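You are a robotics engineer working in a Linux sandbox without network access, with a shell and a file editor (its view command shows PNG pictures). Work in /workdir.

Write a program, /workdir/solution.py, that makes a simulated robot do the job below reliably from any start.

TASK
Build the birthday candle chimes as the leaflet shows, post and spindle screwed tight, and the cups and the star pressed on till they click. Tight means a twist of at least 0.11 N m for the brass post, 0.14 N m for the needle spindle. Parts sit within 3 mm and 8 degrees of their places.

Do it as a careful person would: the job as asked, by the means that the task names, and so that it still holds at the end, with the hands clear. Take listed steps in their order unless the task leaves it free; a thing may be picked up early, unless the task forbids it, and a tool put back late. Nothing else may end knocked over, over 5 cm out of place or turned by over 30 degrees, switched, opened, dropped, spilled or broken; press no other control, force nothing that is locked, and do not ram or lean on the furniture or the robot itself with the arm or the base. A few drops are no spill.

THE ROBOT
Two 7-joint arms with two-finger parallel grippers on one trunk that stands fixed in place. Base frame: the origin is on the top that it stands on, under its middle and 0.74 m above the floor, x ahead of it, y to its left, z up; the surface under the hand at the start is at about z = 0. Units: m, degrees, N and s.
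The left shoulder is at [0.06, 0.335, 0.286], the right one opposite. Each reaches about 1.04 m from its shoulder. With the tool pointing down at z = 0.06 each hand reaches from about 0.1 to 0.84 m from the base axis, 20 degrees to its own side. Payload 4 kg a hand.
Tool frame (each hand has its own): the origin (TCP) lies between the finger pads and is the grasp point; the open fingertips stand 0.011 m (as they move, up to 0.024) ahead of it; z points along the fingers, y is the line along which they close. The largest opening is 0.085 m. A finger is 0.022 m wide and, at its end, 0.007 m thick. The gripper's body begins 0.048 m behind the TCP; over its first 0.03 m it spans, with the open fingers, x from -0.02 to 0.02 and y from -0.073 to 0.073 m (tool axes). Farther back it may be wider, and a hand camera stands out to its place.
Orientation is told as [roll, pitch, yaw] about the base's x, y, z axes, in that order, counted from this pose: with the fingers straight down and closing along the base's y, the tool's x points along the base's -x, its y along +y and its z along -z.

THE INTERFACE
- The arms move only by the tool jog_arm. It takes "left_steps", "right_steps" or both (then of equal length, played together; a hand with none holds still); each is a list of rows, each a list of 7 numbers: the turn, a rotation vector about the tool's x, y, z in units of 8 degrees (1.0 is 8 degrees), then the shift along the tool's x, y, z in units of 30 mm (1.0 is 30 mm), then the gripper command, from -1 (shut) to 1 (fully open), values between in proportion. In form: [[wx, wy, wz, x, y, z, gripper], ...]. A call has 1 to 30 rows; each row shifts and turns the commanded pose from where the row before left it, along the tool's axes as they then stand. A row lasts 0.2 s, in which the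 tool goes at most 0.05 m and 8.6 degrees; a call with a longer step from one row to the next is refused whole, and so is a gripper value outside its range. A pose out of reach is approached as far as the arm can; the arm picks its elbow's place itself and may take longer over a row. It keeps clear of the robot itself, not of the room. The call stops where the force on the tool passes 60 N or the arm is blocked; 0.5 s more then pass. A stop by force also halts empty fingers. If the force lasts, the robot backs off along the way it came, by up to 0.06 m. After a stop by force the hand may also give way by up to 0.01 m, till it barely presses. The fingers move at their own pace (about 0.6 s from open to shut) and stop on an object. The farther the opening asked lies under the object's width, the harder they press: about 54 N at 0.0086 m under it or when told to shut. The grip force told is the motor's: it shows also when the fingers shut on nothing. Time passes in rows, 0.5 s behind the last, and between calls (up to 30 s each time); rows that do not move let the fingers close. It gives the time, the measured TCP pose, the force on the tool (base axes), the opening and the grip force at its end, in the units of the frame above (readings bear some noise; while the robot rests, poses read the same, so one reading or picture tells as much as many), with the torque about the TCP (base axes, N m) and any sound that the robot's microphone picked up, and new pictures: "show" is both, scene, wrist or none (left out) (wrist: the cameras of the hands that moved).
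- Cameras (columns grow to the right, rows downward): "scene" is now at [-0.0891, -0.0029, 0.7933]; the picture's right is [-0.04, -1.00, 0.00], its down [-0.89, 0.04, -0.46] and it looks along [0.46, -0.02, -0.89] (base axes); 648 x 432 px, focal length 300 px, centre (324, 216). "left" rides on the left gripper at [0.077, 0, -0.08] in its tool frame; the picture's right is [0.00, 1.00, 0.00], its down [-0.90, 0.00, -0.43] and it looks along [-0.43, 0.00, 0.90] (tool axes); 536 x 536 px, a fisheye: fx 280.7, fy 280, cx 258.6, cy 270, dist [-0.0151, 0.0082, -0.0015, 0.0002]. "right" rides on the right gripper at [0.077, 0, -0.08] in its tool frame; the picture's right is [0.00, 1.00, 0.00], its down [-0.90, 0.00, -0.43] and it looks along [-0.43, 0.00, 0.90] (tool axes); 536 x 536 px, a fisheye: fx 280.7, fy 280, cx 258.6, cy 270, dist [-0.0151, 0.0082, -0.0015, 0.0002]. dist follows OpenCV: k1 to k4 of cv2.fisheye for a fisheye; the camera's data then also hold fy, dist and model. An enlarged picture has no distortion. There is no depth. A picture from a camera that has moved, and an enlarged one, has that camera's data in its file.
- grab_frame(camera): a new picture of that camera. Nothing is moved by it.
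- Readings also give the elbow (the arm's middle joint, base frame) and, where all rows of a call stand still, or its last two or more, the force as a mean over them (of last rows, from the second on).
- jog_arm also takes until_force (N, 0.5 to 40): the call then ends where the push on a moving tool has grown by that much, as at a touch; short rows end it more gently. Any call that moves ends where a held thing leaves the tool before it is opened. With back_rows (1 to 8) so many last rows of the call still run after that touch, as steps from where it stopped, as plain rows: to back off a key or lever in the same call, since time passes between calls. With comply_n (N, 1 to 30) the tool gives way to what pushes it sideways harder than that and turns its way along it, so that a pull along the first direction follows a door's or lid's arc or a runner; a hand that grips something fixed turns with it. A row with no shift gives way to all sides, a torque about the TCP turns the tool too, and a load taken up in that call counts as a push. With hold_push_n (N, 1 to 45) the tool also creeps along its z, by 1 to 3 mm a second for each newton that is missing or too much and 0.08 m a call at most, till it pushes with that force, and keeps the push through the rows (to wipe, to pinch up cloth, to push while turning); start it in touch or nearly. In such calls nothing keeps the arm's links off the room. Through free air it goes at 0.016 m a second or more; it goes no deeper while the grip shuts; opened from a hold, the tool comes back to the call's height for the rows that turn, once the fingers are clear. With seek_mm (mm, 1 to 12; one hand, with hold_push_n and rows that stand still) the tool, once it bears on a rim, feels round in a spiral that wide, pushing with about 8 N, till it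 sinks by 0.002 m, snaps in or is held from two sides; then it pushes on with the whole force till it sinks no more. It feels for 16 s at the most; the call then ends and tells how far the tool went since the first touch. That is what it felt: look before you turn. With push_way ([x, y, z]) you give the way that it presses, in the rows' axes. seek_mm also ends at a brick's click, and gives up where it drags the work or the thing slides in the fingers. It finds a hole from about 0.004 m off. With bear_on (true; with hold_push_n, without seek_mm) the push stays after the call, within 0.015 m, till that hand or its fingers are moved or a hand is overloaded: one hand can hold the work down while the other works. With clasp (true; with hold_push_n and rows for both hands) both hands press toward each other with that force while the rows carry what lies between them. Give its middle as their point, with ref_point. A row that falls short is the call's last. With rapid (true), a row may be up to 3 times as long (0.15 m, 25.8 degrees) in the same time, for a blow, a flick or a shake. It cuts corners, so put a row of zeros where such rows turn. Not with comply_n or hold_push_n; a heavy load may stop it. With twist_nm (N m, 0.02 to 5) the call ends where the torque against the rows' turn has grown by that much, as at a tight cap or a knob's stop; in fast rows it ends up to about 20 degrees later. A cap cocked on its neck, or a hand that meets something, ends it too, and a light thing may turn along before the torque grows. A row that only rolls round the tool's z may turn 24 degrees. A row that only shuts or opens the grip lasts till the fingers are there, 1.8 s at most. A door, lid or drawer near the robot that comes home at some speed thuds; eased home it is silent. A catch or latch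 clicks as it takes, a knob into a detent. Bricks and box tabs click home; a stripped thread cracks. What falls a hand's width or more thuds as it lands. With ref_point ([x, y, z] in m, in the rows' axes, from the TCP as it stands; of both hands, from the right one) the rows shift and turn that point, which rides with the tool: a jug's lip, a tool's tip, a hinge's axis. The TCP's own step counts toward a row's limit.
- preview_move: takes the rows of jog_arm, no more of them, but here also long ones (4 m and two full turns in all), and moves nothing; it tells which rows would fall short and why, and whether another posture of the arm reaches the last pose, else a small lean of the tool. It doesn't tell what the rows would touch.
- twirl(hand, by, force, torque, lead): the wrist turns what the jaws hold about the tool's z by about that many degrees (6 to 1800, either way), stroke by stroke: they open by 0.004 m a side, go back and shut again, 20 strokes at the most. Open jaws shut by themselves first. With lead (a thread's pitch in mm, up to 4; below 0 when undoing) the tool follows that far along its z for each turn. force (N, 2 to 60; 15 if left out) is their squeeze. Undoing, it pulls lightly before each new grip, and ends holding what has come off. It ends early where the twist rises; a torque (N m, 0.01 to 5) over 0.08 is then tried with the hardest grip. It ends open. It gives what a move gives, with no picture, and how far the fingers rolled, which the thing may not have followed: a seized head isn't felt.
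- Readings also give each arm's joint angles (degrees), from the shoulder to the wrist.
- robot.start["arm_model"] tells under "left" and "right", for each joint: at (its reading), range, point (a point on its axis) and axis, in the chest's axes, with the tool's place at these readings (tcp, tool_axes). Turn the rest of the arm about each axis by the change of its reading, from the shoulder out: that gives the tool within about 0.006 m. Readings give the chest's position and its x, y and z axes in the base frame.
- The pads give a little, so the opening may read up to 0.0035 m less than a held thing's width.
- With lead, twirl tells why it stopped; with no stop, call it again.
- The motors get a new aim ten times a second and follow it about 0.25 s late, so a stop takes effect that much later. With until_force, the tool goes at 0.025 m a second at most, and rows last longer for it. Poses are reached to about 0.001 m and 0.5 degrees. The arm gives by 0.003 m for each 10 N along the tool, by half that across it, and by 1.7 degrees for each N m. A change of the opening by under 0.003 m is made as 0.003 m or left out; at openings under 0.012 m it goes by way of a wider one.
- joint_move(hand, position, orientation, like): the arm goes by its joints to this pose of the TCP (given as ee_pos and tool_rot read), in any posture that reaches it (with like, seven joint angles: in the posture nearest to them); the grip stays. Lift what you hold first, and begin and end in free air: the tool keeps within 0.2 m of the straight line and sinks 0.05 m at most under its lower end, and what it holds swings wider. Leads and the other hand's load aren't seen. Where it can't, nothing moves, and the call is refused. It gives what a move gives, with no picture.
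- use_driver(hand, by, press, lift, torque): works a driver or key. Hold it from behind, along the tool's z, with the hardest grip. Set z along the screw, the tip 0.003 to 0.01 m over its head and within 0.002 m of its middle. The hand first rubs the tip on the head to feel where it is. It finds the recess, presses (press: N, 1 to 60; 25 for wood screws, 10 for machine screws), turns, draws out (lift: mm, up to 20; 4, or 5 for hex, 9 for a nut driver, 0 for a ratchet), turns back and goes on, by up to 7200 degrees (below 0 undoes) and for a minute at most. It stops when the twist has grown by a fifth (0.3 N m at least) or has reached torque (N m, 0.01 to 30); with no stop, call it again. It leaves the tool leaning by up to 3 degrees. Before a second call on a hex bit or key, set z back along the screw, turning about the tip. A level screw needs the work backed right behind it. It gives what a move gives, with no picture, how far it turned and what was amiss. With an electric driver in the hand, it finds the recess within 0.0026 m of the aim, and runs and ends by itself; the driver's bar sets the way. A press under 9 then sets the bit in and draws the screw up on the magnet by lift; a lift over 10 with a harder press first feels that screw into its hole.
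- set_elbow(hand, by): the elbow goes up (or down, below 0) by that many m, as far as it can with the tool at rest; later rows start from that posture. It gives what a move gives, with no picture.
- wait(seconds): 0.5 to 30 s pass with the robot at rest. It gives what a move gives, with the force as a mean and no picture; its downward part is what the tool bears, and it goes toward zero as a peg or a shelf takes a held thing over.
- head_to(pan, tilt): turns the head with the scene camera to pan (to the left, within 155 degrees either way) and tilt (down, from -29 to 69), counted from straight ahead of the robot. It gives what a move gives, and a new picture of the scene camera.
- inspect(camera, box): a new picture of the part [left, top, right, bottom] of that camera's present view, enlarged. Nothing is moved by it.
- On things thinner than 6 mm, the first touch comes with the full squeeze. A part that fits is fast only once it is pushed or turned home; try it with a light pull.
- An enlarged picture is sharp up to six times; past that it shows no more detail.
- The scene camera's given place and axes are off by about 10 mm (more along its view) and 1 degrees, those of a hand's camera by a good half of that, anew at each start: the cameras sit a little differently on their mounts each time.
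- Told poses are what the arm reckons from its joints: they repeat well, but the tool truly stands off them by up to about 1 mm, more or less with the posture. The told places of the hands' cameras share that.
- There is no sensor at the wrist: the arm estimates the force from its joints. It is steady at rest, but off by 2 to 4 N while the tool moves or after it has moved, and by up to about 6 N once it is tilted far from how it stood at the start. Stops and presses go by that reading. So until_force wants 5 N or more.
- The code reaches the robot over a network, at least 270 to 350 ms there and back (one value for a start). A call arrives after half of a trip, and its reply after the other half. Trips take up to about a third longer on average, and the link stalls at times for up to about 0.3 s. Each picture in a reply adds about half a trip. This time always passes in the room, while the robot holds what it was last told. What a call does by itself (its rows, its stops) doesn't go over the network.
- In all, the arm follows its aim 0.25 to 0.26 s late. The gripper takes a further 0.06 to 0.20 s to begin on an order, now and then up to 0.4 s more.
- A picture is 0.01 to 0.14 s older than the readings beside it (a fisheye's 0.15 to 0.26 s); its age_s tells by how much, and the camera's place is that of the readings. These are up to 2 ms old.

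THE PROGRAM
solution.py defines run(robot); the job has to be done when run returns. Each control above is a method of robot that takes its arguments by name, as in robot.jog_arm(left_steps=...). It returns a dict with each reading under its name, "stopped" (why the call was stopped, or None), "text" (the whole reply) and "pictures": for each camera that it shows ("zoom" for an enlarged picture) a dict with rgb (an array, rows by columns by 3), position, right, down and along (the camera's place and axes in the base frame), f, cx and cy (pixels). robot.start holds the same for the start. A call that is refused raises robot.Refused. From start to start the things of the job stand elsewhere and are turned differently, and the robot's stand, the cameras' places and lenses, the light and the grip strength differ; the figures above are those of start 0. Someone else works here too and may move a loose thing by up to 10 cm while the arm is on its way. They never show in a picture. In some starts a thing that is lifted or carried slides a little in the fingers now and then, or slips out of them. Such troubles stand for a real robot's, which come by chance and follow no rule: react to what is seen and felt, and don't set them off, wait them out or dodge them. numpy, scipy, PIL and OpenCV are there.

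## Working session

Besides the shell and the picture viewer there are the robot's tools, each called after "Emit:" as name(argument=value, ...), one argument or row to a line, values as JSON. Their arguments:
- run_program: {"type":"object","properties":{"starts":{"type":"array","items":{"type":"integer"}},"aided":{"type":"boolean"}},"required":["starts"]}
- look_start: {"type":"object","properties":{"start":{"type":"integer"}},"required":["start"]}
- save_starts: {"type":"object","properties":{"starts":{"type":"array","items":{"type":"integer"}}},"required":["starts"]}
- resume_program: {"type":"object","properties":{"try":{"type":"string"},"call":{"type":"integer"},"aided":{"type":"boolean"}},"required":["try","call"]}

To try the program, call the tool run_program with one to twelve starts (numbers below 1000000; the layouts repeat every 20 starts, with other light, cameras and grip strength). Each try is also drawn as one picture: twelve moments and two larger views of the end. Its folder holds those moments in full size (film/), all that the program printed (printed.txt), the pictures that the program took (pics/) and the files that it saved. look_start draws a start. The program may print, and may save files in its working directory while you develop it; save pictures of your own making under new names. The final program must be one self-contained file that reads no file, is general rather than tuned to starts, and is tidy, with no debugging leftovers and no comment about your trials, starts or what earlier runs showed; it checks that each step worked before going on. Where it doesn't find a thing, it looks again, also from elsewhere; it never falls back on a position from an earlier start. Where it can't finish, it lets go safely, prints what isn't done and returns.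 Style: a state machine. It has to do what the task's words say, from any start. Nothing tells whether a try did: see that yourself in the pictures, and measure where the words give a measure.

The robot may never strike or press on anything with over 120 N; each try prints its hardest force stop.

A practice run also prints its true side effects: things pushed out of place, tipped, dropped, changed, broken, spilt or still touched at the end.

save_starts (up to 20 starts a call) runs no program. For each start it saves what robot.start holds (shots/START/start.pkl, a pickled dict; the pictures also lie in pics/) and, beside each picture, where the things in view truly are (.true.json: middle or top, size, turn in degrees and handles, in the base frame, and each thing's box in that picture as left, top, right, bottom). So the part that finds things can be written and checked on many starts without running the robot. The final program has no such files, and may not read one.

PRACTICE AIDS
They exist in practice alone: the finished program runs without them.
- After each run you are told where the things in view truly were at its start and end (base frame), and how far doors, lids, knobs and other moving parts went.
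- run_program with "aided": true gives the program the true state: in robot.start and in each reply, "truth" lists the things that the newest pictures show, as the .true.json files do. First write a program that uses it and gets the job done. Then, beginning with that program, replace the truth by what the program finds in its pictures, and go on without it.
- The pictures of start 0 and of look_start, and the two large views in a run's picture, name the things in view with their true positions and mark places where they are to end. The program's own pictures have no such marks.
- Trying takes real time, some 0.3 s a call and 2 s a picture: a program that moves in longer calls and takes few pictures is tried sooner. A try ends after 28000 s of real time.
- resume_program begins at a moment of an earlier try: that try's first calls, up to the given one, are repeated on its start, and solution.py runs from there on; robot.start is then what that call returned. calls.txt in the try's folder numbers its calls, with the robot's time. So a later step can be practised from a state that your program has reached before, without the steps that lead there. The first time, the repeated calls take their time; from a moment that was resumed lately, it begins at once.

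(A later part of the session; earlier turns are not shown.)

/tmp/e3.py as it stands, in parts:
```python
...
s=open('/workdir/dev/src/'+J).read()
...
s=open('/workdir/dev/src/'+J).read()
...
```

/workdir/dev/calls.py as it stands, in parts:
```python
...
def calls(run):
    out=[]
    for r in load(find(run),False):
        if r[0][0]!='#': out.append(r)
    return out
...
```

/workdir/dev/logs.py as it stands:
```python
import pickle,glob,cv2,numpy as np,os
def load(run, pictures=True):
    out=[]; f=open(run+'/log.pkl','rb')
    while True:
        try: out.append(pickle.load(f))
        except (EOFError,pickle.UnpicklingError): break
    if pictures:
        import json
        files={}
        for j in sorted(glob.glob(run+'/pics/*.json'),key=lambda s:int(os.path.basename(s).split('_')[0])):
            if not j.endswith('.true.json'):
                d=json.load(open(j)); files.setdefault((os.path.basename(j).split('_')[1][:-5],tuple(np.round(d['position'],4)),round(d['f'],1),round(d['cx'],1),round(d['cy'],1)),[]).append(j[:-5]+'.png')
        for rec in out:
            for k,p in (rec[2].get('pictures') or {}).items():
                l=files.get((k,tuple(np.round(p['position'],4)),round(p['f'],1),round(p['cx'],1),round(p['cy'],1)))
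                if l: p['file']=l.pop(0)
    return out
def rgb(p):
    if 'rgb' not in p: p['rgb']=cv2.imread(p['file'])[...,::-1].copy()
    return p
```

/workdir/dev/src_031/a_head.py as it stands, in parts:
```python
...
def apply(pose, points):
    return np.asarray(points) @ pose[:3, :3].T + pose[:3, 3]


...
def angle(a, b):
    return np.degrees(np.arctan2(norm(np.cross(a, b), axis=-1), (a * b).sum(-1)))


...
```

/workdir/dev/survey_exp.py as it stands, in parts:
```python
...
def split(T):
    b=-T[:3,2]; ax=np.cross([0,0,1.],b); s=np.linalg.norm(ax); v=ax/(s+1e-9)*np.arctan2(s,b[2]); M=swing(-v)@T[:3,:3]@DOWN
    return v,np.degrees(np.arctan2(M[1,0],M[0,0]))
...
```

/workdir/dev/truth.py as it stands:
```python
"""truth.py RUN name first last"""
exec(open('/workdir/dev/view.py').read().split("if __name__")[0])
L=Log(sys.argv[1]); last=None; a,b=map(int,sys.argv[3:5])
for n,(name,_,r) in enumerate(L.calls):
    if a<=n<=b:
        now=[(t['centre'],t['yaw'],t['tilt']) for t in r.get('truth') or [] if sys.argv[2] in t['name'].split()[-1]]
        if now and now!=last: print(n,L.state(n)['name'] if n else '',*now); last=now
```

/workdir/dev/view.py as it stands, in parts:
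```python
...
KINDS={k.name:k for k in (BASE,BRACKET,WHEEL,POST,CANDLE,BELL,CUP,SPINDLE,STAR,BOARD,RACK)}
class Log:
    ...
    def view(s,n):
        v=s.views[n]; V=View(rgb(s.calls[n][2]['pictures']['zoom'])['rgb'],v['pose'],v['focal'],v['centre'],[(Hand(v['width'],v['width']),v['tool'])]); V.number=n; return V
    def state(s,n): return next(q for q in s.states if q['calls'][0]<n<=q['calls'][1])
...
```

Emit:
run_program(
  starts=[90,85,92,93,94,95,96,97,98,99,110,104],
  aided=true,
)

```text
start 90: the program ran to its end; ended at 1426 s after 763 calls; force stops 0; side effects: none; picture: runs/031_start90/film.png
truly, at the start (base frame, m): blue chime base middle [0.239, -0.099, 0.019], turned -94.0 degrees; red chime candle middle [0.306, 0.244, 0.051], turned -94.0 degrees; red chime candle middle [0.302, 0.185, 0.051], turned -94.0 degrees; red chime candle middle [0.298, 0.125, 0.051], turned -94.0 degrees; red chime candle middle [0.295, 0.065, 0.051], turned -94.0 degrees; steel bell bracket middle [0.186, -0.293, 0.039], turned -91.0 degrees; copper bell middle [0.37, -0.207, 0.01], turned -170.0 degrees; copper bell middle [0.428, -0.374, 0.01], turned 180.0 degrees; brass vane wheel middle [0.327, -0.478, 0.053], turned -13.0 degrees; brass candle cup middle [0.381, 0.063, 0.017], turned 151.0 degrees; brass candle cup middle [0.117, 0.095, 0.017], turned -23.0 degrees; brass candle cup middle [0.398, -0.116, 0.017], turned 44.0 degrees; brass candle cup middle [0.212, 0.338, 0.017], turned -138.0 degrees; brass post middle [0.272, -0.25, 0.061], turned -91.0 degrees; needle spindle middle [0.283, -0.323, 0.02], turned -6.0 degrees; yellow star middle [0.199, -0.532, 0.006], turned -127.0 degrees
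truly, at the end (base frame, m): blue chime base middle [0.23, -0.101, 0.019], turned -96.0 degrees; red chime candle middle [0.192, -0.055, 0.071], turned -144.0 degrees; red chime candle middle [0.276, -0.064, 0.071], turned -114.0 degrees; red chime candle middle [0.184, -0.139, 0.071], turned -115.0 degrees; red chime candle middle [0.268, -0.148, 0.071], turned -100.0 degrees; steel bell bracket middle [0.231, -0.102, 0.123], turned -94.0 degrees; copper bell middle [0.234, -0.058, 0.124], turned -128.0 degrees; copper bell middle [0.227, -0.146, 0.124], turned -109.0 degrees; brass vane wheel middle [0.23, -0.102, 0.175], turned -3.0 degrees; brass candle cup middle [0.268, -0.148, 0.03], turned 174.0 degrees; brass candle cup middle [0.192, -0.055, 0.03], turned 30.0 degrees; brass candle cup middle [0.277, -0.063, 0.03], turned 113.0 degrees; brass candle cup middle [0.184, -0.139, 0.03], turned -129.0 degrees; brass post middle [0.23, -0.101, 0.075], turned -81.0 degrees; needle spindle middle [0.23, -0.101, 0.158], turned -41.0 degrees; yellow star middle [0.229, -0.101, 0.238], turned -91.0 degrees
pick: the fingers closed to 39 mm instead of 42 mm
end 1426s pos1 cup4 can4 bra1 spi1 bel2 whe1 sta1

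start 85: the program ran to its end; ended at 1200 s after 672 calls; force stops 0; side effects: none; picture: runs/031_start85/film.png
truly, at the start (base frame, m): blue chime base middle [0.253, 0.047, 0.019], turned -178.0 degrees; red chime candle middle [0.315, 0.37, 0.051], turned -90.0 degrees; red chime candle middle [0.315, 0.31, 0.051], turned -90.0 degrees; red chime candle middle [0.314, 0.25, 0.051], turned -90.0 degrees; red chime candle middle [0.314, 0.19, 0.051], turned -90.0 degrees; steel bell bracket middle [0.209, -0.15, 0.039], turned -90.0 degrees; copper bell middle [0.344, -0.133, 0.022], turned 177.0 degrees; copper bell middle [0.287, -0.386, 0.01], turned 158.0 degrees; brass vane wheel middle [0.39, -0.309, 0.053], turned 12.0 degrees; brass candle cup middle [0.419, 0.294, 0.017], turned -105.0 degrees; brass candle cup middle [0.408, 0.372, 0.017], turned -105.0 degrees; brass candle cup middle [0.154, 0.245, 0.017], turned -159.0 degrees; brass candle cup middle [0.18, 0.478, 0.017], turned 45.0 degrees; brass post middle [0.294, -0.105, 0.061], turned -90.0 degrees; needle spindle middle [0.138, -0.107, 0.008], turned -123.0 degrees; yellow star middle [0.19, -0.318, 0.018], turned 149.0 degrees
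truly, at the end (base frame, m): blue chime base middle [0.241, 0.072, 0.019], turned 153.0 degrees; red chime candle middle [0.26, 0.015, 0.071], turned 170.0 degrees; red chime candle middle [0.223, 0.129, 0.071], turned -178.0 degrees; red chime candle middle [0.299, 0.091, 0.071], turned -145.0 degrees; red chime candle middle [0.184, 0.054, 0.071], turned -146.0 degrees; steel bell bracket middle [0.241, 0.073, 0.123], turned -118.0 degrees; copper bell middle [0.261, 0.111, 0.124], turned -178.0 degrees; copper bell middle [0.221, 0.033, 0.124], turned -154.0 degrees; brass vane wheel middle [0.241, 0.072, 0.175], turned 62.0 degrees; brass candle cup middle [0.223, 0.129, 0.03], turned 169.0 degrees; brass candle cup middle [0.298, 0.091, 0.03], turned 169.0 degrees; brass candle cup middle [0.26, 0.015, 0.03], turned 117.0 degrees; brass candle cup middle [0.184, 0.054, 0.03], turned 49.0 degrees; brass post middle [0.241, 0.072, 0.075], turned -101.0 degrees; needle spindle middle [0.241, 0.072, 0.158], turned 19.0 degrees; yellow star middle [0.242, 0.071, 0.238], turned -118.0 degrees
end 1200s pos1 cup4 can4 bra1 spi1 bel2 whe1 sta1

start 92: the simulator could not run this start; take another

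start 93: the program ran to its end; ended at 1515 s after 1017 calls; force stops 0; side effects: none; picture: runs/031_start93/film.png
truly, at the start (base frame, m): blue chime base middle [0.266, 0.048, 0.019], turned -11.0 degrees; red chime candle middle [0.359, 0.39, 0.051], turned -90.0 degrees; red chime candle middle [0.359, 0.33, 0.051], turned -90.0 degrees; red chime candle middle [0.359, 0.27, 0.051], turned -90.0 degrees; red chime candle middle [0.359, 0.21, 0.051], turned -90.0 degrees; steel bell bracket middle [0.245, -0.174, 0.039], turned -91.0 degrees; copper bell middle [0.163, -0.306, 0.01], turned -146.0 degrees; copper bell middle [0.449, -0.176, 0.017], turned -34.0 degrees; brass vane wheel middle [0.382, -0.337, 0.053], turned 59.0 degrees; brass candle cup middle [0.221, 0.255, 0.017], turned 179.0 degrees; brass candle cup middle [0.421, 0.24, 0.017], turned 154.0 degrees; brass candle cup middle [0.421, 0.176, 0.017], turned 87.0 degrees; brass candle cup middle [0.229, 0.388, 0.015], turned 129.0 degrees; brass post middle [0.331, -0.13, 0.061], turned -91.0 degrees; needle spindle middle [0.465, -0.076, 0.008], turned 27.0 degrees; yellow star middle [0.288, -0.224, 0.018], turned 5.0 degrees
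truly, at the end (base frame, m): blue chime base middle [0.263, 0.049, 0.019], turned -12.0 degrees; red chime candle middle [0.295, -0.002, 0.071], turned -176.0 degrees; red chime candle middle [0.213, 0.017, 0.071], turned -170.0 degrees; red chime candle middle [0.231, 0.099, 0.071], turned -133.0 degrees; red chime candle middle [0.314, 0.081, 0.071], turned -117.0 degrees; steel bell bracket middle [0.276, 0.084, 0.077], turned -107.0 degrees; copper bell middle [0.163, -0.306, 0.01], turned -146.0 degrees; copper bell middle [0.449, -0.176, 0.017], turned -34.0 degrees; brass vane wheel middle [0.382, -0.337, 0.053], turned 59.0 degrees; brass candle cup middle [0.296, -0.002, 0.03], turned 151.0 degrees; brass candle cup middle [0.213, 0.016, 0.03], turned 64.0 degrees; brass candle cup middle [0.231, 0.099, 0.03], turned 45.0 degrees; brass candle cup middle [0.314, 0.081, 0.03], turned 148.0 degrees; brass post middle [0.263, 0.049, 0.075], turned -73.0 degrees; needle spindle middle [0.465, -0.076, 0.008], turned 27.0 degrees; yellow star middle [0.288, -0.224, 0.018], turned 5.0 degrees
check: the bracket does not sit in its place
find: no bracket lies where one was expected
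Not done: bracket, 1 of 1.
Not done: spindle, 1 of 1.
Not done: bell, 2 of 2.
Not done: wheel, 1 of 1.
Not done: star, 1 of 1.
end 1515s pos1 cup4 can4 bra0 spi0 bel0 whe0 sta0

start 94: the program ran to its end; ended at 1336 s after 706 calls; force stops 0; side effects: none; picture: runs/031_start94/film.png
truly, at the start (base frame, m): blue chime base middle [0.341, 0.04, 0.019], turned -87.0 degrees; red chime candle middle [0.359, 0.39, 0.051], turned -90.0 degrees; red chime candle middle [0.359, 0.33, 0.051], turned -90.0 degrees; red chime candle middle [0.359, 0.27, 0.051], turned -90.0 degrees; red chime candle middle [0.359, 0.21, 0.051], turned -90.0 degrees; steel bell bracket middle [0.29, -0.158, 0.039], turned -91.0 degrees; copper bell middle [0.239, -0.336, 0.017], turned -81.0 degrees; copper bell middle [0.161, -0.214, 0.01], turned -102.0 degrees; brass vane wheel middle [0.402, -0.281, 0.065], turned -91.0 degrees; brass candle cup middle [0.19, 0.115, 0.017], turned -146.0 degrees; brass candle cup middle [0.209, 0.196, 0.017], turned -112.0 degrees; brass candle cup middle [0.454, 0.29, 0.017], turned 78.0 degrees; brass candle cup middle [0.318, 0.487, 0.017], turned 35.0 degrees; brass post middle [0.376, -0.115, 0.061], turned -91.0 degrees; needle spindle middle [0.273, -0.238, 0.021], turned -177.0 degrees; yellow star middle [0.503, -0.266, 0.006], turned 71.0 degrees
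truly, at the end (base frame, m): blue chime base middle [0.338, 0.039, 0.019], turned -89.0 degrees; red chime candle middle [0.381, -0.002, 0.071], turned -150.0 degrees; red chime candle middle [0.38, 0.082, 0.071], turned -134.0 degrees; red chime candle middle [0.295, 0.08, 0.071], turned -134.0 degrees; red chime candle middle [0.297, -0.004, 0.071], turned -117.0 degrees; steel bell bracket middle [0.338, 0.038, 0.123], turned -89.0 degrees; copper bell middle [0.339, -0.006, 0.124], turned 177.0 degrees; copper bell middle [0.337, 0.082, 0.124], turned -70.0 degrees; brass vane wheel middle [0.338, 0.039, 0.175], turned -179.0 degrees; brass candle cup middle [0.379, 0.083, 0.03], turned -175.0 degrees; brass candle cup middle [0.297, -0.004, 0.03], turned -141.0 degrees; brass candle cup middle [0.382, -0.002, 0.03], turned 79.0 degrees; brass candle cup middle [0.295, 0.081, 0.03], turned -38.0 degrees; brass post middle [0.338, 0.039, 0.075], turned -90.0 degrees; needle spindle middle [0.338, 0.039, 0.158], turned -68.0 degrees; yellow star middle [0.339, 0.039, 0.238], turned 91.0 degrees
end 1336s pos1 cup4 can4 bra1 spi1 bel2 whe1 sta1

start 95: the program ran to its end; ended at 1219 s after 685 calls; force stops 0; side effects: ch star is still touched; picture: runs/031_start95/film.png
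truly, at the start (base frame, m): blue chime base middle [0.253, 0.027, 0.019], turned -92.0 degrees; red chime candle middle [0.359, 0.39, 0.051], turned -90.0 degrees; red chime candle middle [0.359, 0.33, 0.051], turned -90.0 degrees; red chime candle middle [0.359, 0.27, 0.051], turned -90.0 degrees; red chime candle middle [0.359, 0.21, 0.051], turned -90.0 degrees; steel bell bracket middle [0.287, -0.18, 0.039], turned -95.0 degrees; copper bell middle [0.188, -0.224, 0.01], turned -72.0 degrees; copper bell middle [0.339, -0.243, 0.022], turned -28.0 degrees; brass vane wheel middle [0.401, -0.372, 0.053], turned -46.0 degrees; brass candle cup middle [0.392, 0.15, 0.017], turned 42.0 degrees; brass candle cup middle [0.342, 0.473, 0.017], turned 117.0 degrees; brass candle cup middle [0.218, 0.308, 0.017], turned -164.0 degrees; brass candle cup middle [0.251, 0.467, 0.017], turned -160.0 degrees; brass post middle [0.376, -0.142, 0.061], turned -95.0 degrees; needle spindle middle [0.444, 0.038, 0.008], turned 64.0 degrees; yellow star middle [0.268, -0.399, 0.011], turned 17.0 degrees
truly, at the end (base frame, m): blue chime base middle [0.251, 0.027, 0.019], turned -93.0 degrees; red chime candle middle [0.291, -0.018, 0.071], turned 177.0 degrees; red chime candle middle [0.296, 0.066, 0.071], turned -128.0 degrees; red chime candle middle [0.211, 0.071, 0.071], turned -153.0 degrees; red chime candle middle [0.206, -0.013, 0.071], turned -147.0 degrees; steel bell bracket middle [0.25, 0.027, 0.123], turned -94.0 degrees; copper bell middle [0.248, -0.017, 0.124], turned -50.0 degrees; copper bell middle [0.253, 0.07, 0.124], turned -2.0 degrees; brass vane wheel middle [0.251, 0.026, 0.175], turned 42.0 degrees; brass candle cup middle [0.211, 0.072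, 0.03], turned -8.0 degrees; brass candle cup middle [0.296, 0.067, 0.03], turned 41.0 degrees; brass candle cup middle [0.29, -0.018, 0.03], turned 162.0 degrees; brass candle cup middle [0.206, -0.013, 0.03], turned 122.0 degrees; brass post middle [0.251, 0.027, 0.075], turned -82.0 degrees; needle spindle middle [0.251, 0.027, 0.158], turned -30.0 degrees; yellow star middle [0.268, -0.398, 0.461], turned 19.0 degrees
set_down: the left arm finds no way there
set_down: the left arm finds no way there
set_down: the left arm finds no way there
set_down: the left arm finds no way there
set_down: the left arm finds no way there
set_down: the left arm finds no way there
set_down: the left arm finds no way there
set_down: the left arm finds no way there
set_down: the left arm finds no way there
set_down: the left arm finds no way there
set_down: the left arm finds no way there
set_down: the left arm finds no way there
set_down: the left arm finds no way there
set_down: the left arm finds no way there
set_down: the left arm finds no way there
set_down: the left arm finds no way there
set_down: the left arm finds no way there
set_down: the left arm finds no way there
set_down: the left arm finds no way there
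set_down: the left arm finds no way there
set_down: the left arm finds no way there
set_down: the left arm finds no way there
dev stop
end 1218s pos1 cup4 can4 bra1 spi1 bel2 whe1 sta0

start 96: the simulator could not run this start; take another

start 97: the program ran to its end; ended at 1446 s after 772 calls; force stops 0; side effects: none; picture: runs/031_start97/film.png
truly, at the start (base frame, m): blue chime base middle [0.282, -0.17, 0.019], turned -84.0 degrees; red chime candle middle [0.203, 0.179, 0.051], turned -68.0 degrees; red chime candle middle [0.226, 0.123, 0.051], turned -68.0 degrees; red chime candle middle [0.249, 0.068, 0.051], turned -68.0 degrees; red chime candle middle [0.272, 0.012, 0.051], turned -68.0 degrees; steel bell bracket middle [0.256, -0.368, 0.039], turned -89.0 degrees; copper bell middle [0.173, -0.405, 0.01], turned 150.0 degrees; copper bell middle [0.273, -0.609, 0.01], turned 32.0 degrees; brass vane wheel middle [0.392, -0.546, 0.053], turned 172.0 degrees; brass candle cup middle [0.424, 0.156, 0.017], turned -98.0 degrees; brass candle cup middle [0.337, 0.283, 0.017], turned -89.0 degrees; brass candle cup middle [0.435, 0.084, 0.017], turned 120.0 degrees; brass candle cup middle [0.455, -0.039, 0.017], turned -144.0 degrees; brass post middle [0.34, -0.322, 0.061], turned -89.0 degrees; needle spindle middle [0.447, -0.283, 0.015], turned 26.0 degrees; yellow star middle [0.209, -0.327, 0.01], turned 175.0 degrees
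truly, at the end (base frame, m): blue chime base middle [0.274, -0.168, 0.019], turned -89.0 degrees; red chime candle middle [0.233, -0.211, 0.071], turned -68.0 degrees; red chime candle middle [0.23, -0.127, 0.071], turned -97.0 degrees; red chime candle middle [0.317, -0.21, 0.071], turned -112.0 degrees; red chime candle middle [0.315, -0.125, 0.071], turned -96.0 degrees; steel bell bracket middle [0.274, -0.169, 0.123], turned -90.0 degrees; copper bell middle [0.274, -0.125, 0.124], turned 151.0 degrees; copper bell middle [0.275, -0.213, 0.124], turned 91.0 degrees; brass vane wheel middle [0.274, -0.168, 0.175], turned -45.0 degrees; brass candle cup middle [0.23, -0.127, 0.03], turned -110.0 degrees; brass candle cup middle [0.232, -0.212, 0.03], turned 168.0 degrees; brass candle cup middle [0.317, -0.21, 0.03], turned 91.0 degrees; brass candle cup middle [0.315, -0.125, 0.03], turned -100.0 degrees; brass post middle [0.274, -0.168, 0.075], turned -58.0 degrees; needle spindle middle [0.274, -0.168, 0.158], turned 173.0 degrees; yellow star middle [0.275, -0.168, 0.238], turned 90.0 degrees
pick: the fingers met something on their way
end 1446s pos1 cup4 can4 bra1 spi1 bel2 whe1 sta1

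start 98: the simulator could not run this start; take another

start 99: the program ran to its end; ended at 1329 s after 735 calls; force stops 0; side effects: none; picture: runs/031_start99/film.png
truly, at the start (base frame, m): blue chime base middle [0.351, -0.063, 0.019], turned -84.0 degrees; red chime candle middle [0.412, 0.311, 0.051], turned -99.0 degrees; red chime candle middle [0.403, 0.252, 0.051], turned -99.0 degrees; red chime candle middle [0.393, 0.193, 0.051], turned -99.0 degrees; red chime candle middle [0.384, 0.134, 0.051], turned -99.0 degrees; steel bell bracket middle [0.271, -0.277, 0.039], turned -88.0 degrees; copper bell middle [0.171, -0.192, 0.01], turned -114.0 degrees; copper bell middle [0.444, -0.289, 0.022], turned -44.0 degrees; brass vane wheel middle [0.409, -0.453, 0.053], turned 79.0 degrees; brass candle cup middle [0.452, 0.222, 0.015], turned -134.0 degrees; brass candle cup middle [0.218, 0.346, 0.017], turned -97.0 degrees; brass candle cup middle [0.269, 0.238, 0.015], turned 178.0 degrees; brass candle cup middle [0.287, 0.1, 0.015], turned 171.0 degrees; brass post middle [0.355, -0.23, 0.061], turned -88.0 degrees; needle spindle middle [0.216, 0.0, 0.008], turned -85.0 degrees; yellow star middle [0.181, -0.353, 0.006], turned -118.0 degrees
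truly, at the end (base frame, m): blue chime base middle [0.347, -0.062, 0.019], turned -85.0 degrees; red chime candle middle [0.385, -0.016, 0.071], turned -153.0 degrees; red chime candle middle [0.302, -0.023, 0.071], turned -153.0 degrees; red chime candle middle [0.309, -0.108, 0.071], turned -157.0 degrees; red chime candle middle [0.393, -0.1, 0.071], turned -139.0 degrees; steel bell bracket middle [0.347, -0.061, 0.123], turned -85.0 degrees; copper bell middle [0.351, -0.105, 0.124], turned -93.0 degrees; copper bell middle [0.343, -0.018, 0.124], turned -38.0 degrees; brass vane wheel middle [0.347, -0.062, 0.175], turned -175.0 degrees; brass candle cup middle [0.309, -0.108, 0.03], turned -101.0 degrees; brass candle cup middle [0.393, -0.101, 0.03], turned -108.0 degrees; brass candle cup middle [0.301, -0.023, 0.03], turned -122.0 degrees; brass candle cup middle [0.386, -0.016, 0.03], turned -76.0 degrees; brass post middle [0.347, -0.062, 0.075], turned -68.0 degrees; needle spindle middle [0.347, -0.062, 0.158], turned 136.0 degrees; yellow star middle [0.346, -0.062, 0.238], turned 95.0 degrees
end 1329s pos1 cup4 can4 bra1 spi1 bel2 whe1 sta1

start 110: the program ran to its end; ended at 1579 s after 817 calls; force stops 0; side effects: none; picture: runs/031_start110/film.png
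truly, at the start (base frame, m): blue chime base middle [0.239, -0.099, 0.019], turned -94.0 degrees; red chime candle middle [0.306, 0.244, 0.051], turned -94.0 degrees; red chime candle middle [0.302, 0.185, 0.051], turned -94.0 degrees; red chime candle middle [0.298, 0.125, 0.051], turned -94.0 degrees; red chime candle middle [0.295, 0.065, 0.051], turned -94.0 degrees; steel bell bracket middle [0.186, -0.293, 0.039], turned -91.0 degrees; copper bell middle [0.37, -0.207, 0.01], turned -170.0 degrees; copper bell middle [0.428, -0.374, 0.01], turned 180.0 degrees; brass vane wheel middle [0.327, -0.478, 0.053], turned -13.0 degrees; brass candle cup middle [0.381, 0.063, 0.017], turned 151.0 degrees; brass candle cup middle [0.117, 0.095, 0.017], turned -23.0 degrees; brass candle cup middle [0.398, -0.116, 0.017], turned 44.0 degrees; brass candle cup middle [0.212, 0.338, 0.017], turned -138.0 degrees; brass post middle [0.272, -0.25, 0.061], turned -91.0 degrees; needle spindle middle [0.283, -0.323, 0.02], turned -6.0 degrees; yellow star middle [0.199, -0.532, 0.006], turned -127.0 degrees
truly, at the end (base frame, m): blue chime base middle [0.237, -0.098, 0.019], turned -101.0 degrees; red chime candle middle [0.204, -0.048, 0.071], turned -150.0 degrees; red chime candle middle [0.187, -0.131, 0.071], turned -136.0 degrees; red chime candle middle [0.287, -0.064, 0.071], turned -105.0 degrees; red chime candle middle [0.271, -0.147, 0.071], turned -105.0 degrees; steel bell bracket middle [0.237, -0.098, 0.123], turned -101.0 degrees; copper bell middle [0.246, -0.055, 0.124], turned -139.0 degrees; copper bell middle [0.229, -0.141, 0.124], turned -102.0 degrees; brass vane wheel middle [0.237, -0.097, 0.175], turned 170.0 degrees; brass candle cup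 middle [0.27, -0.147, 0.03], turned 138.0 degrees; brass candle cup middle [0.204, -0.048, 0.03], turned -64.0 degrees; brass candle cup middle [0.287, -0.064, 0.03], turned 106.0 degrees; brass candle cup middle [0.187, -0.131, 0.03], turned 91.0 degrees; brass post middle [0.237, -0.098, 0.075], turned -87.0 degrees; needle spindle middle [0.237, -0.098, 0.158], turned -29.0 degrees; yellow star middle [0.238, -0.098, 0.238], turned 80.0 degrees
insert: the cup does not go in
pick: the fingers closed to 39 mm instead of 43 mm
end 1579s pos1 cup4 can4 bra1 spi1 bel2 whe1 sta1

start 104: the program ran to its end; ended at 1259 s after 683 calls; force stops 0; side effects: none; picture: runs/031_start104/film.png
truly, at the start (base frame, m): blue chime base middle [0.177, 0.052, 0.019], turned -156.0 degrees; red chime candle middle [0.359, 0.39, 0.051], turned -90.0 degrees; red chime candle middle [0.359, 0.33, 0.051], turned -90.0 degrees; red chime candle middle [0.359, 0.27, 0.051], turned -90.0 degrees; red chime candle middle [0.359, 0.21, 0.051], turned -90.0 degrees; steel bell bracket middle [0.265, -0.16, 0.039], turned -87.0 degrees; copper bell middle [0.174, -0.361, 0.01], turned -22.0 degrees; copper bell middle [0.19, -0.187, 0.01], turned 82.0 degrees; brass vane wheel middle [0.448, -0.286, 0.053], turned -25.0 degrees; brass candle cup middle [0.369, 0.462, 0.017], turned -161.0 degrees; brass candle cup middle [0.417, 0.383, 0.017], turned 46.0 degrees; brass candle cup middle [0.418, 0.271, 0.017], turned -8.0 degrees; brass candle cup middle [0.209, 0.453, 0.017], turned -16.0 degrees; brass post middle [0.347, -0.111, 0.061], turned -87.0 degrees; needle spindle middle [0.471, 0.19, 0.008], turned 9.0 degrees; yellow star middle [0.394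, -0.106, 0.018], turned 71.0 degrees
truly, at the end (base frame, m): blue chime base middle [0.178, 0.054, 0.019], turned -157.0 degrees; red chime candle middle [0.155, -0.001, 0.071], turned 173.0 degrees; red chime candle middle [0.234, 0.032, 0.071], turned -158.0 degrees; red chime candle middle [0.123, 0.077, 0.071], turned -158.0 degrees; red chime candle middle [0.201, 0.11, 0.071], turned -128.0 degrees; steel bell bracket middle [0.179, 0.055, 0.123], turned -68.0 degrees; copper bell middle [0.195, 0.014, 0.124], turned -104.0 degrees; copper bell middle [0.162, 0.095, 0.124], turned 88.0 degrees; brass vane wheel middle [0.178, 0.055, 0.175], turned -67.0 degrees; brass candle cup middle [0.234, 0.032, 0.03], turned -34.0 degrees; brass candle cup middle [0.123, 0.077, 0.03], turned 55.0 degrees; brass candle cup middle [0.201, 0.11, 0.03], turned -60.0 degrees; brass candle cup middle [0.155, -0.001, 0.03], turned -55.0 degrees; brass post middle [0.178, 0.054, 0.075], turned -80.0 degrees; needle spindle middle [0.178, 0.054, 0.158], turned 44.0 degrees; yellow star middle [0.178, 0.055, 0.238], turned 113.0 degrees
end 1258s pos1 cup4 can4 bra1 spi1 bel2 whe1 sta1
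```

```bash
cd /workdir; export OMP_NUM_THREADS=1; for s in 85 90 97 110 99 94 104 95 93; do echo == $s; python3 dev/truth.py 031_start$s base 0 2000 | awk '{printf "%s %s %s %s %s | ", $1,$2,$3,$4,$6}' | tr -d '([,'; echo; done
```

```text
== 85
0 0.253 0.047 0.019] 0) | 116 screw 0.252 0.047 -179.0 | 475 screw 0.25 0.047 180.0 | 480 screw 0.25 0.051 177.0 | 485 screw 0.248 0.053 174.0 | 490 screw 0.247 0.057 171.0 | 495 screw 0.248 0.063 165.0 | 500 screw 0.245 0.064 161.0 | 505 screw 0.244 0.067 159.0 | 510 screw 0.241 0.072 153.0 | 
== 90
0 0.239 -0.099 0.019] 0) | 90 insert 0.24 -0.099 -94.0 | 102 screw 0.236 -0.099 -95.0 | 107 screw 0.236 -0.101 -95.0 | 112 screw 0.234 -0.101 -96.0 | 117 screw 0.233 -0.102 -97.0 | 257 press 0.232 -0.102 -97.0 | 497 insert 0.233 -0.103 -97.0 | 529 screw 0.232 -0.102 -97.0 | 539 screw 0.23 -0.101 -96.0 | 
== 97
0 0.282 -0.17 0.019] 0) | 98 screw 0.281 -0.17 -84.0 | 103 screw 0.28 -0.17 -85.0 | 108 screw 0.278 -0.169 -85.0 | 113 screw 0.275 -0.169 -88.0 | 171 press 0.276 -0.169 -88.0 | 216 press 0.275 -0.169 -88.0 | 507 insert 0.275 -0.169 -89.0 | 549 screw 0.274 -0.168 -89.0 | 
== 110
0 0.239 -0.099 0.019] 0) | 90 insert 0.24 -0.099 -94.0 | 102 screw 0.238 -0.099 -95.0 | 112 screw 0.237 -0.1 -95.0 | 117 screw 0.237 -0.098 -101.0 | 563 insert 0.238 -0.098 -101.0 | 601 screw 0.237 -0.098 -101.0 | 606 screw 0.237 -0.097 -101.0 | 611 screw 0.237 -0.098 -101.0 | 
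== 99
0 0.351 -0.063 0.019] 0) | 99 screw 0.35 -0.062 -85.0 | 104 screw 0.349 -0.063 -84.0 | 109 screw 0.348 -0.063 -84.0 | 114 screw 0.347 -0.062 -85.0 | 300 press 0.347 -0.063 -85.0 | 497 insert 0.347 -0.062 -85.0 | 
== 94
0 0.341 0.04 0.019] 0) | 89 insert 0.34 0.039 -87.0 | 116 screw 0.339 0.039 -88.0 | 504 screw 0.338 0.039 -88.0 | 509 screw 0.338 0.039 -89.0 | 
== 104
0 0.177 0.052 0.019] 0) | 105 screw 0.176 0.051 -156.0 | 472 screw 0.177 0.051 -156.0 | 482 screw 0.177 0.052 -157.0 | 492 screw 0.177 0.053 -157.0 | 502 screw 0.178 0.054 -157.0 | 
== 95
0 0.253 0.027 0.019] 0) | 99 screw 0.252 0.027 -93.0 | 113 screw 0.251 0.027 -93.0 | 114 screw 0.251 0.027 -94.0 | 274 press 0.251 0.027 -93.0 | 309 press 0.251 0.027 -94.0 | 470 insert 0.251 0.027 -93.0 | 
== 93
0 0.266 0.048 0.019] 0) | 97 screw 0.265 0.049 -11.0 | 102 screw 0.264 0.049 -12.0 | 112 screw 0.263 0.049 -12.0 | 
```

```bash
cd /workdir; export OMP_NUM_THREADS=1; grep -n "bracket" runs/031_start93/trace.txt | head -20; python3 dev/truth.py 031_start93 bracket 0 2000; grep -n "star" runs/031_start95/trace.txt | head -12; python3 dev/truth.py 031_start95 star 0 2000
```

```text
87:  707 #426 r choose   bracket  cpu 0.1  -> FIND
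88:  717 #429 r find     bracket  cpu 1.4 bra0.56 bra0.54 bra0.69 bra0.72 bra0.53 bra0.55 bra0.67 -> PLAN
89:  723 #434 l plan     bracket  cpu 1.3 cost 1.6 -> APPROACH
90:  732 #438 l approach bracket  cpu 0.8 bra0.55 bra0.32 bra0.28 bra0.51 bra0.62 -> PICK
91:  745 #444 l pick     bracket  cpu 0.0  -> CARRY
92:  753 #447 l carry    bracket  cpu 0.4 bas0.64 -> INSERT
93:  757 #450 l insert   bracket  cpu 0.4 bra0.71 bra0.71 bra0.72 pos0.75 -> CHECK
94:  774 #459 l check    bracket  cpu 3.0 bas0.51 bra0.12 bas0.52 bra0.13 bas0.49 bra0.11 bra0.11 -> TROUBLE the bracket does not sit in its place
95:  792 #472 l recover  bracket  cpu 0.0  -> REVIEW
96:  796 #474 l review   bracket  cpu 2.3 bas0.38 bas0.72 bas0.39 bas0.38 bas0.34 bas0.35 bas0.37 -> CHOOSE
97:  800 #477 l choose   bracket  cpu 0.0  -> FIND
98:  800 #477 l find     bracket  cpu 3.4 bra0.19 bra0.21 bra0.22 bra0.23 bra0.20 bra0.21 bra0.18 -> TROUBLE no bracket lies where one was expected
99:  804 #482 l recover  bracket  cpu 0.0  -> REVIEW
100:  812 #484 l review   bracket  cpu 2.2 bas0.39 bas0.72 bas0.39 bas0.36 bas0.35 bas0.37 bas0.38 -> CHOOSE
101:  814 #487 l choose   bracket  cpu 0.0  -> SURVEY
102:  814 #487 r survey   bracket  cpu 6.9 bra0.19 bra0.23 bra0.12 bra0.15 bra0.20 bra0.16 bra0.17 -> CHOOSE
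103:  846 #515 r choose   bracket  cpu 0.0  -> SURVEY
104:  846 #515 l survey   bracket  cpu 6.0 bra0.19 bra0.13 bra0.20 bra0.18 bra0.33 bra0.16 bra0.20 -> CHOOSE
105:  877 #541 l choose   bracket  cpu 0.0  -> SURVEY
106:  877 #541 r survey   bracket  cpu 8.9 bra0.26 bra0.27 bra0.18 bra0.18 bra0.21 bra0.26 bra0.23 -> CHOOSE
0  ([0.245, -0.174, 0.039], -91.0, 0)
447 pick ([0.245, -0.174, 0.069], -91.0, 0)
449 carry ([0.263, 0.048, 0.166], -102.0, 0)
451 insert ([0.262, 0.048, 0.154], -102.0, 0)
453 insert ([0.262, 0.048, 0.155], -102.0, 0)
454 insert ([0.268, 0.054, 0.142], -102.0, 1)
455 insert ([0.267, 0.054, 0.143], -102.0, 1)
456 insert ([0.267, 0.054, 0.14], -102.0, 1)
457 insert ([0.272, 0.073, 0.114], -105.0, 64)
458 insert ([0.276, 0.084, 0.077], -107.0, 73)
131: 1097 #627 r choose   star     cpu 0.0  -> FIND
132: 1097 #627 r find     star     cpu 1.5 sta0.47 sta0.52 sta0.52 sta0.42 sta0.49 sta0.45 sta0.45 -> PLAN
133: 1104 #632 l plan     star     cpu 2.3 cost 4.7* -> APPROACH
134: 1113 #635 l approach star     cpu 0.8 sta0.46 sta0.46 sta0.42 sta0.51 -> PICK
135: 1125 #640 l pick     star     cpu 0.0  -> SET_DOWN
136: 1134 #643 l set_down star     cpu 0.4  -> TROUBLE the left arm finds no way there
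137: 1134 #643 l recover  star     cpu 0.0  -> SET_DOWN
138: 1138 #645 l set_down star     cpu 0.6  -> TROUBLE the left arm finds no way there
139: 1138 #645 l recover  star     cpu 0.0  -> SET_DOWN
140: 1142 #647 l set_down star     cpu 0.4  -> TROUBLE the left arm finds no way there
141: 1142 #647 l recover  star     cpu 0.0  -> SET_DOWN
142: 1145 #649 l set_down star     cpu 0.5  -> TROUBLE the left arm finds no way there
0  ([0.268, -0.399, 0.011], 17.0, 111)
435 pick ([0.268, -0.399, 0.011], 17.0, 110)
616 pick ([0.268, -0.4, 0.011], 17.0, 110)
642 pick ([0.267, -0.4, 0.011], 19.0, 110)
643 pick ([0.267, -0.399, 0.041], 19.0, 110)
644 recover ([0.267, -0.4, 0.041], 19.0, 110)
645 recover ([0.267, -0.399, 0.071], 19.0, 110)
647 recover ([0.267, -0.399, 0.102], 19.0, 110)
648 recover ([0.268, -0.399, 0.101], 19.0, 110)
649 recover ([0.267, -0.399, 0.132], 19.0, 110)
650 recover ([0.267, -0.399, 0.131], 19.0, 110)
651 recover ([0.267, -0.399, 0.161], 19.0, 110)
653 recover ([0.268, -0.399, 0.192], 19.0, 110)
654 recover ([0.267, -0.399, 0.191], 19.0, 110)
655 recover ([0.267, -0.398, 0.222], 19.0, 110)
656 recover ([0.267, -0.399, 0.221], 19.0, 110)
657 recover ([0.268, -0.399, 0.252], 19.0, 110)
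658 recover ([0.267, -0.398, 0.252], 19.0, 110)
659 recover ([0.268, -0.398, 0.282], 19.0, 110)
661 recover ([0.268, -0.398, 0.313], 19.0, 110)
662 recover ([0.268, -0.398, 0.312], 19.0, 110)
663 recover ([0.268, -0.398, 0.342], 19.0, 110)
665 recover ([0.268, -0.398, 0.372], 19.0, 110)
667 recover ([0.268, -0.398, 0.403], 19.0, 110)
669 recover ([0.268, -0.397, 0.432], 19.0, 110)
671 recover ([0.268, -0.398, 0.461], 19.0, 110)
```

```bash
cd /workdir; export OMP_NUM_THREADS=1; python3 dev/calls.py 031_start93 444 459 | cut -c1-260; python3 dev/view.py 031_start93 /tmp/v93.png 450 452 453 460 464 480 && echo ok; cat > /tmp/f.py <<'E'
exec(open('/workdir/dev/view.py').read().split("if __name__")[0])
L=Log('031_start93'); s=L.state(452)
for k,e,p,sc,ns in s['fits']: print(k,ns,round(sc,2),apply(e,KINDS[k].shape.middle)*1e3,apply(p,KINDS[k].shape.middle)*1e3,angle(p[:3,2],Z))
print([ (t['name'],t['centre']) for t in L.calls[453][2]['truth'] if 'post' in t['name']])
E
python3 /tmp/f.py
```

```text
444 inspect l 
445 jog_arm l 15r d=[0.6 -0.7 35.1] w=[-0.2 -1.1 -0.1] g31.0 {until_force: 8} t750 p=[244.9 -173.5 49.2] r=[0.1 -0.5 88.9] F=[-0.6 -0.7 1.2] Tz=0.19 w30.8/0
446 jog_arm l 1r d=[0.0 0.0 0.0] w=[0.0 0.0 0.0] g16.0  t751 p=[244.9 -173.7 49.4] r=[0.0 -0.5 88.9] F=[-0.6 -0.9 1.3] Tz=0.18 w22.0/32
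447 jog_arm l 5r d=[-0.3 0.0 -30.0] w=[0.0 -0.0 -0.0] g16.0  t753 p=[244.9 -173.6 79.9] r=[0.0 -0.4 88.9] F=[-0.1 -0.9 -0.9] Tz=0.02 w22.0/32
448 preview l 12r d=[-222.0 4.1 -94.2] w=[0.0 0.4 11.3] g16.0 every row is in reach
449 jog_arm l 14r d=[-222.0 4.1 -94.2] w=[0.0 0.4 11.3] g16.0  t757 p=[263.1 47.8 175.9] r=[0.2 -0.4 78.0] F=[0.1 -0.4 -0.4] Tz=0.08 w22.0/32
450 inspect l 
451 jog_arm l 1r d=[0.1 -0.0 10.8] w=[0.0 -0.0 0.0] g16.0  t759 p=[261.8 47.6 164.6] r=[0.3 -0.4 77.9] F=[-0.8 0.0 -1.3] Tz=0.09 w22.0/32
452 inspect l 
453 inspect l 
454 jog_arm l 2r d=[-7.3 -3.9 12.4] w=[0.7 0.3 0.5] g16.0  t761 p=[268.1 53.8 152.1] r=[-0.4 0.1 77.5] F=[0.8 -1.4 -0.9] Tz=0.21 w22.0/32
455 jog_arm l 1r d=[0.0 1.0 -0.1] w=[0.0 -0.2 0.1] g16.0  t762 p=[266.9 54.0 153.0] r=[-0.4 0.1 77.4] F=[0.9 -1.5 -0.8] Tz=0.2 w22.0/31
456 jog_arm l 17r d=[-0.0 -0.1 24.8] w=[0.0 -0.2 -0.0] g16.0 {until_force: 6} t764 p=[267.3 53.8 150.4] r=[-0.4 0.1 77.4] F=[0.4 -0.8 1.0] Tz=0.19 w22.0/32 STOP stopped in row 4 (left hand): the force on the tool changed by as much
457 jog_arm l 5r d=[0.0 0.0 0.0] w=[0.0 0.0 0.0] g16.0 {hold_push_n: 8 seek_mm: 3} t771 p=[268.9 62.1 130.4] r=[-0.1 -0.6 77.3] F=[1.1 0.4 1.6] Tz=0.21 w22.0/33 STOP stopped in row 5 (left hand): it sank and bears again or is held from
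458 jog_arm l 1r d=[0.0 0.0 0.0] w=[0.0 0.0 0.0] g31.0  t773 p=[268.9 62.1 130.3] r=[-0.1 -0.6 77.3] F=[1.1 -0.1 0.5] Tz=0.21 w31.2/0
459 jog_arm l 3r d=[0.0 0.0 -35.0] w=[-0.0 -0.0 -0.0] g31.0  t774 p=[269.0 61.8 165.8] r=[-0.1 -0.6 77.3] F=[0.8 -0.3 -0.4] Tz=0.06 w31.2/0
ok
bracket [452] 0.71 [261.779  47.757 154.298] [261.538  47.113 155.2  ] 0.4609991121241717
bracket [452] 0.71 [261.779  47.757 154.298] [261.383  46.579 156.206] 0.648368148141806
bracket [452] 0.72 [261.779  47.757 154.298] [261.364  46.524 156.296] 0.6636427694324084
post [453] 0.75 [263.525  48.701  74.5  ] [267.286  53.469  74.551] 0.31891737199265147
[('brass post', [0.263, 0.049, 0.075])]
```

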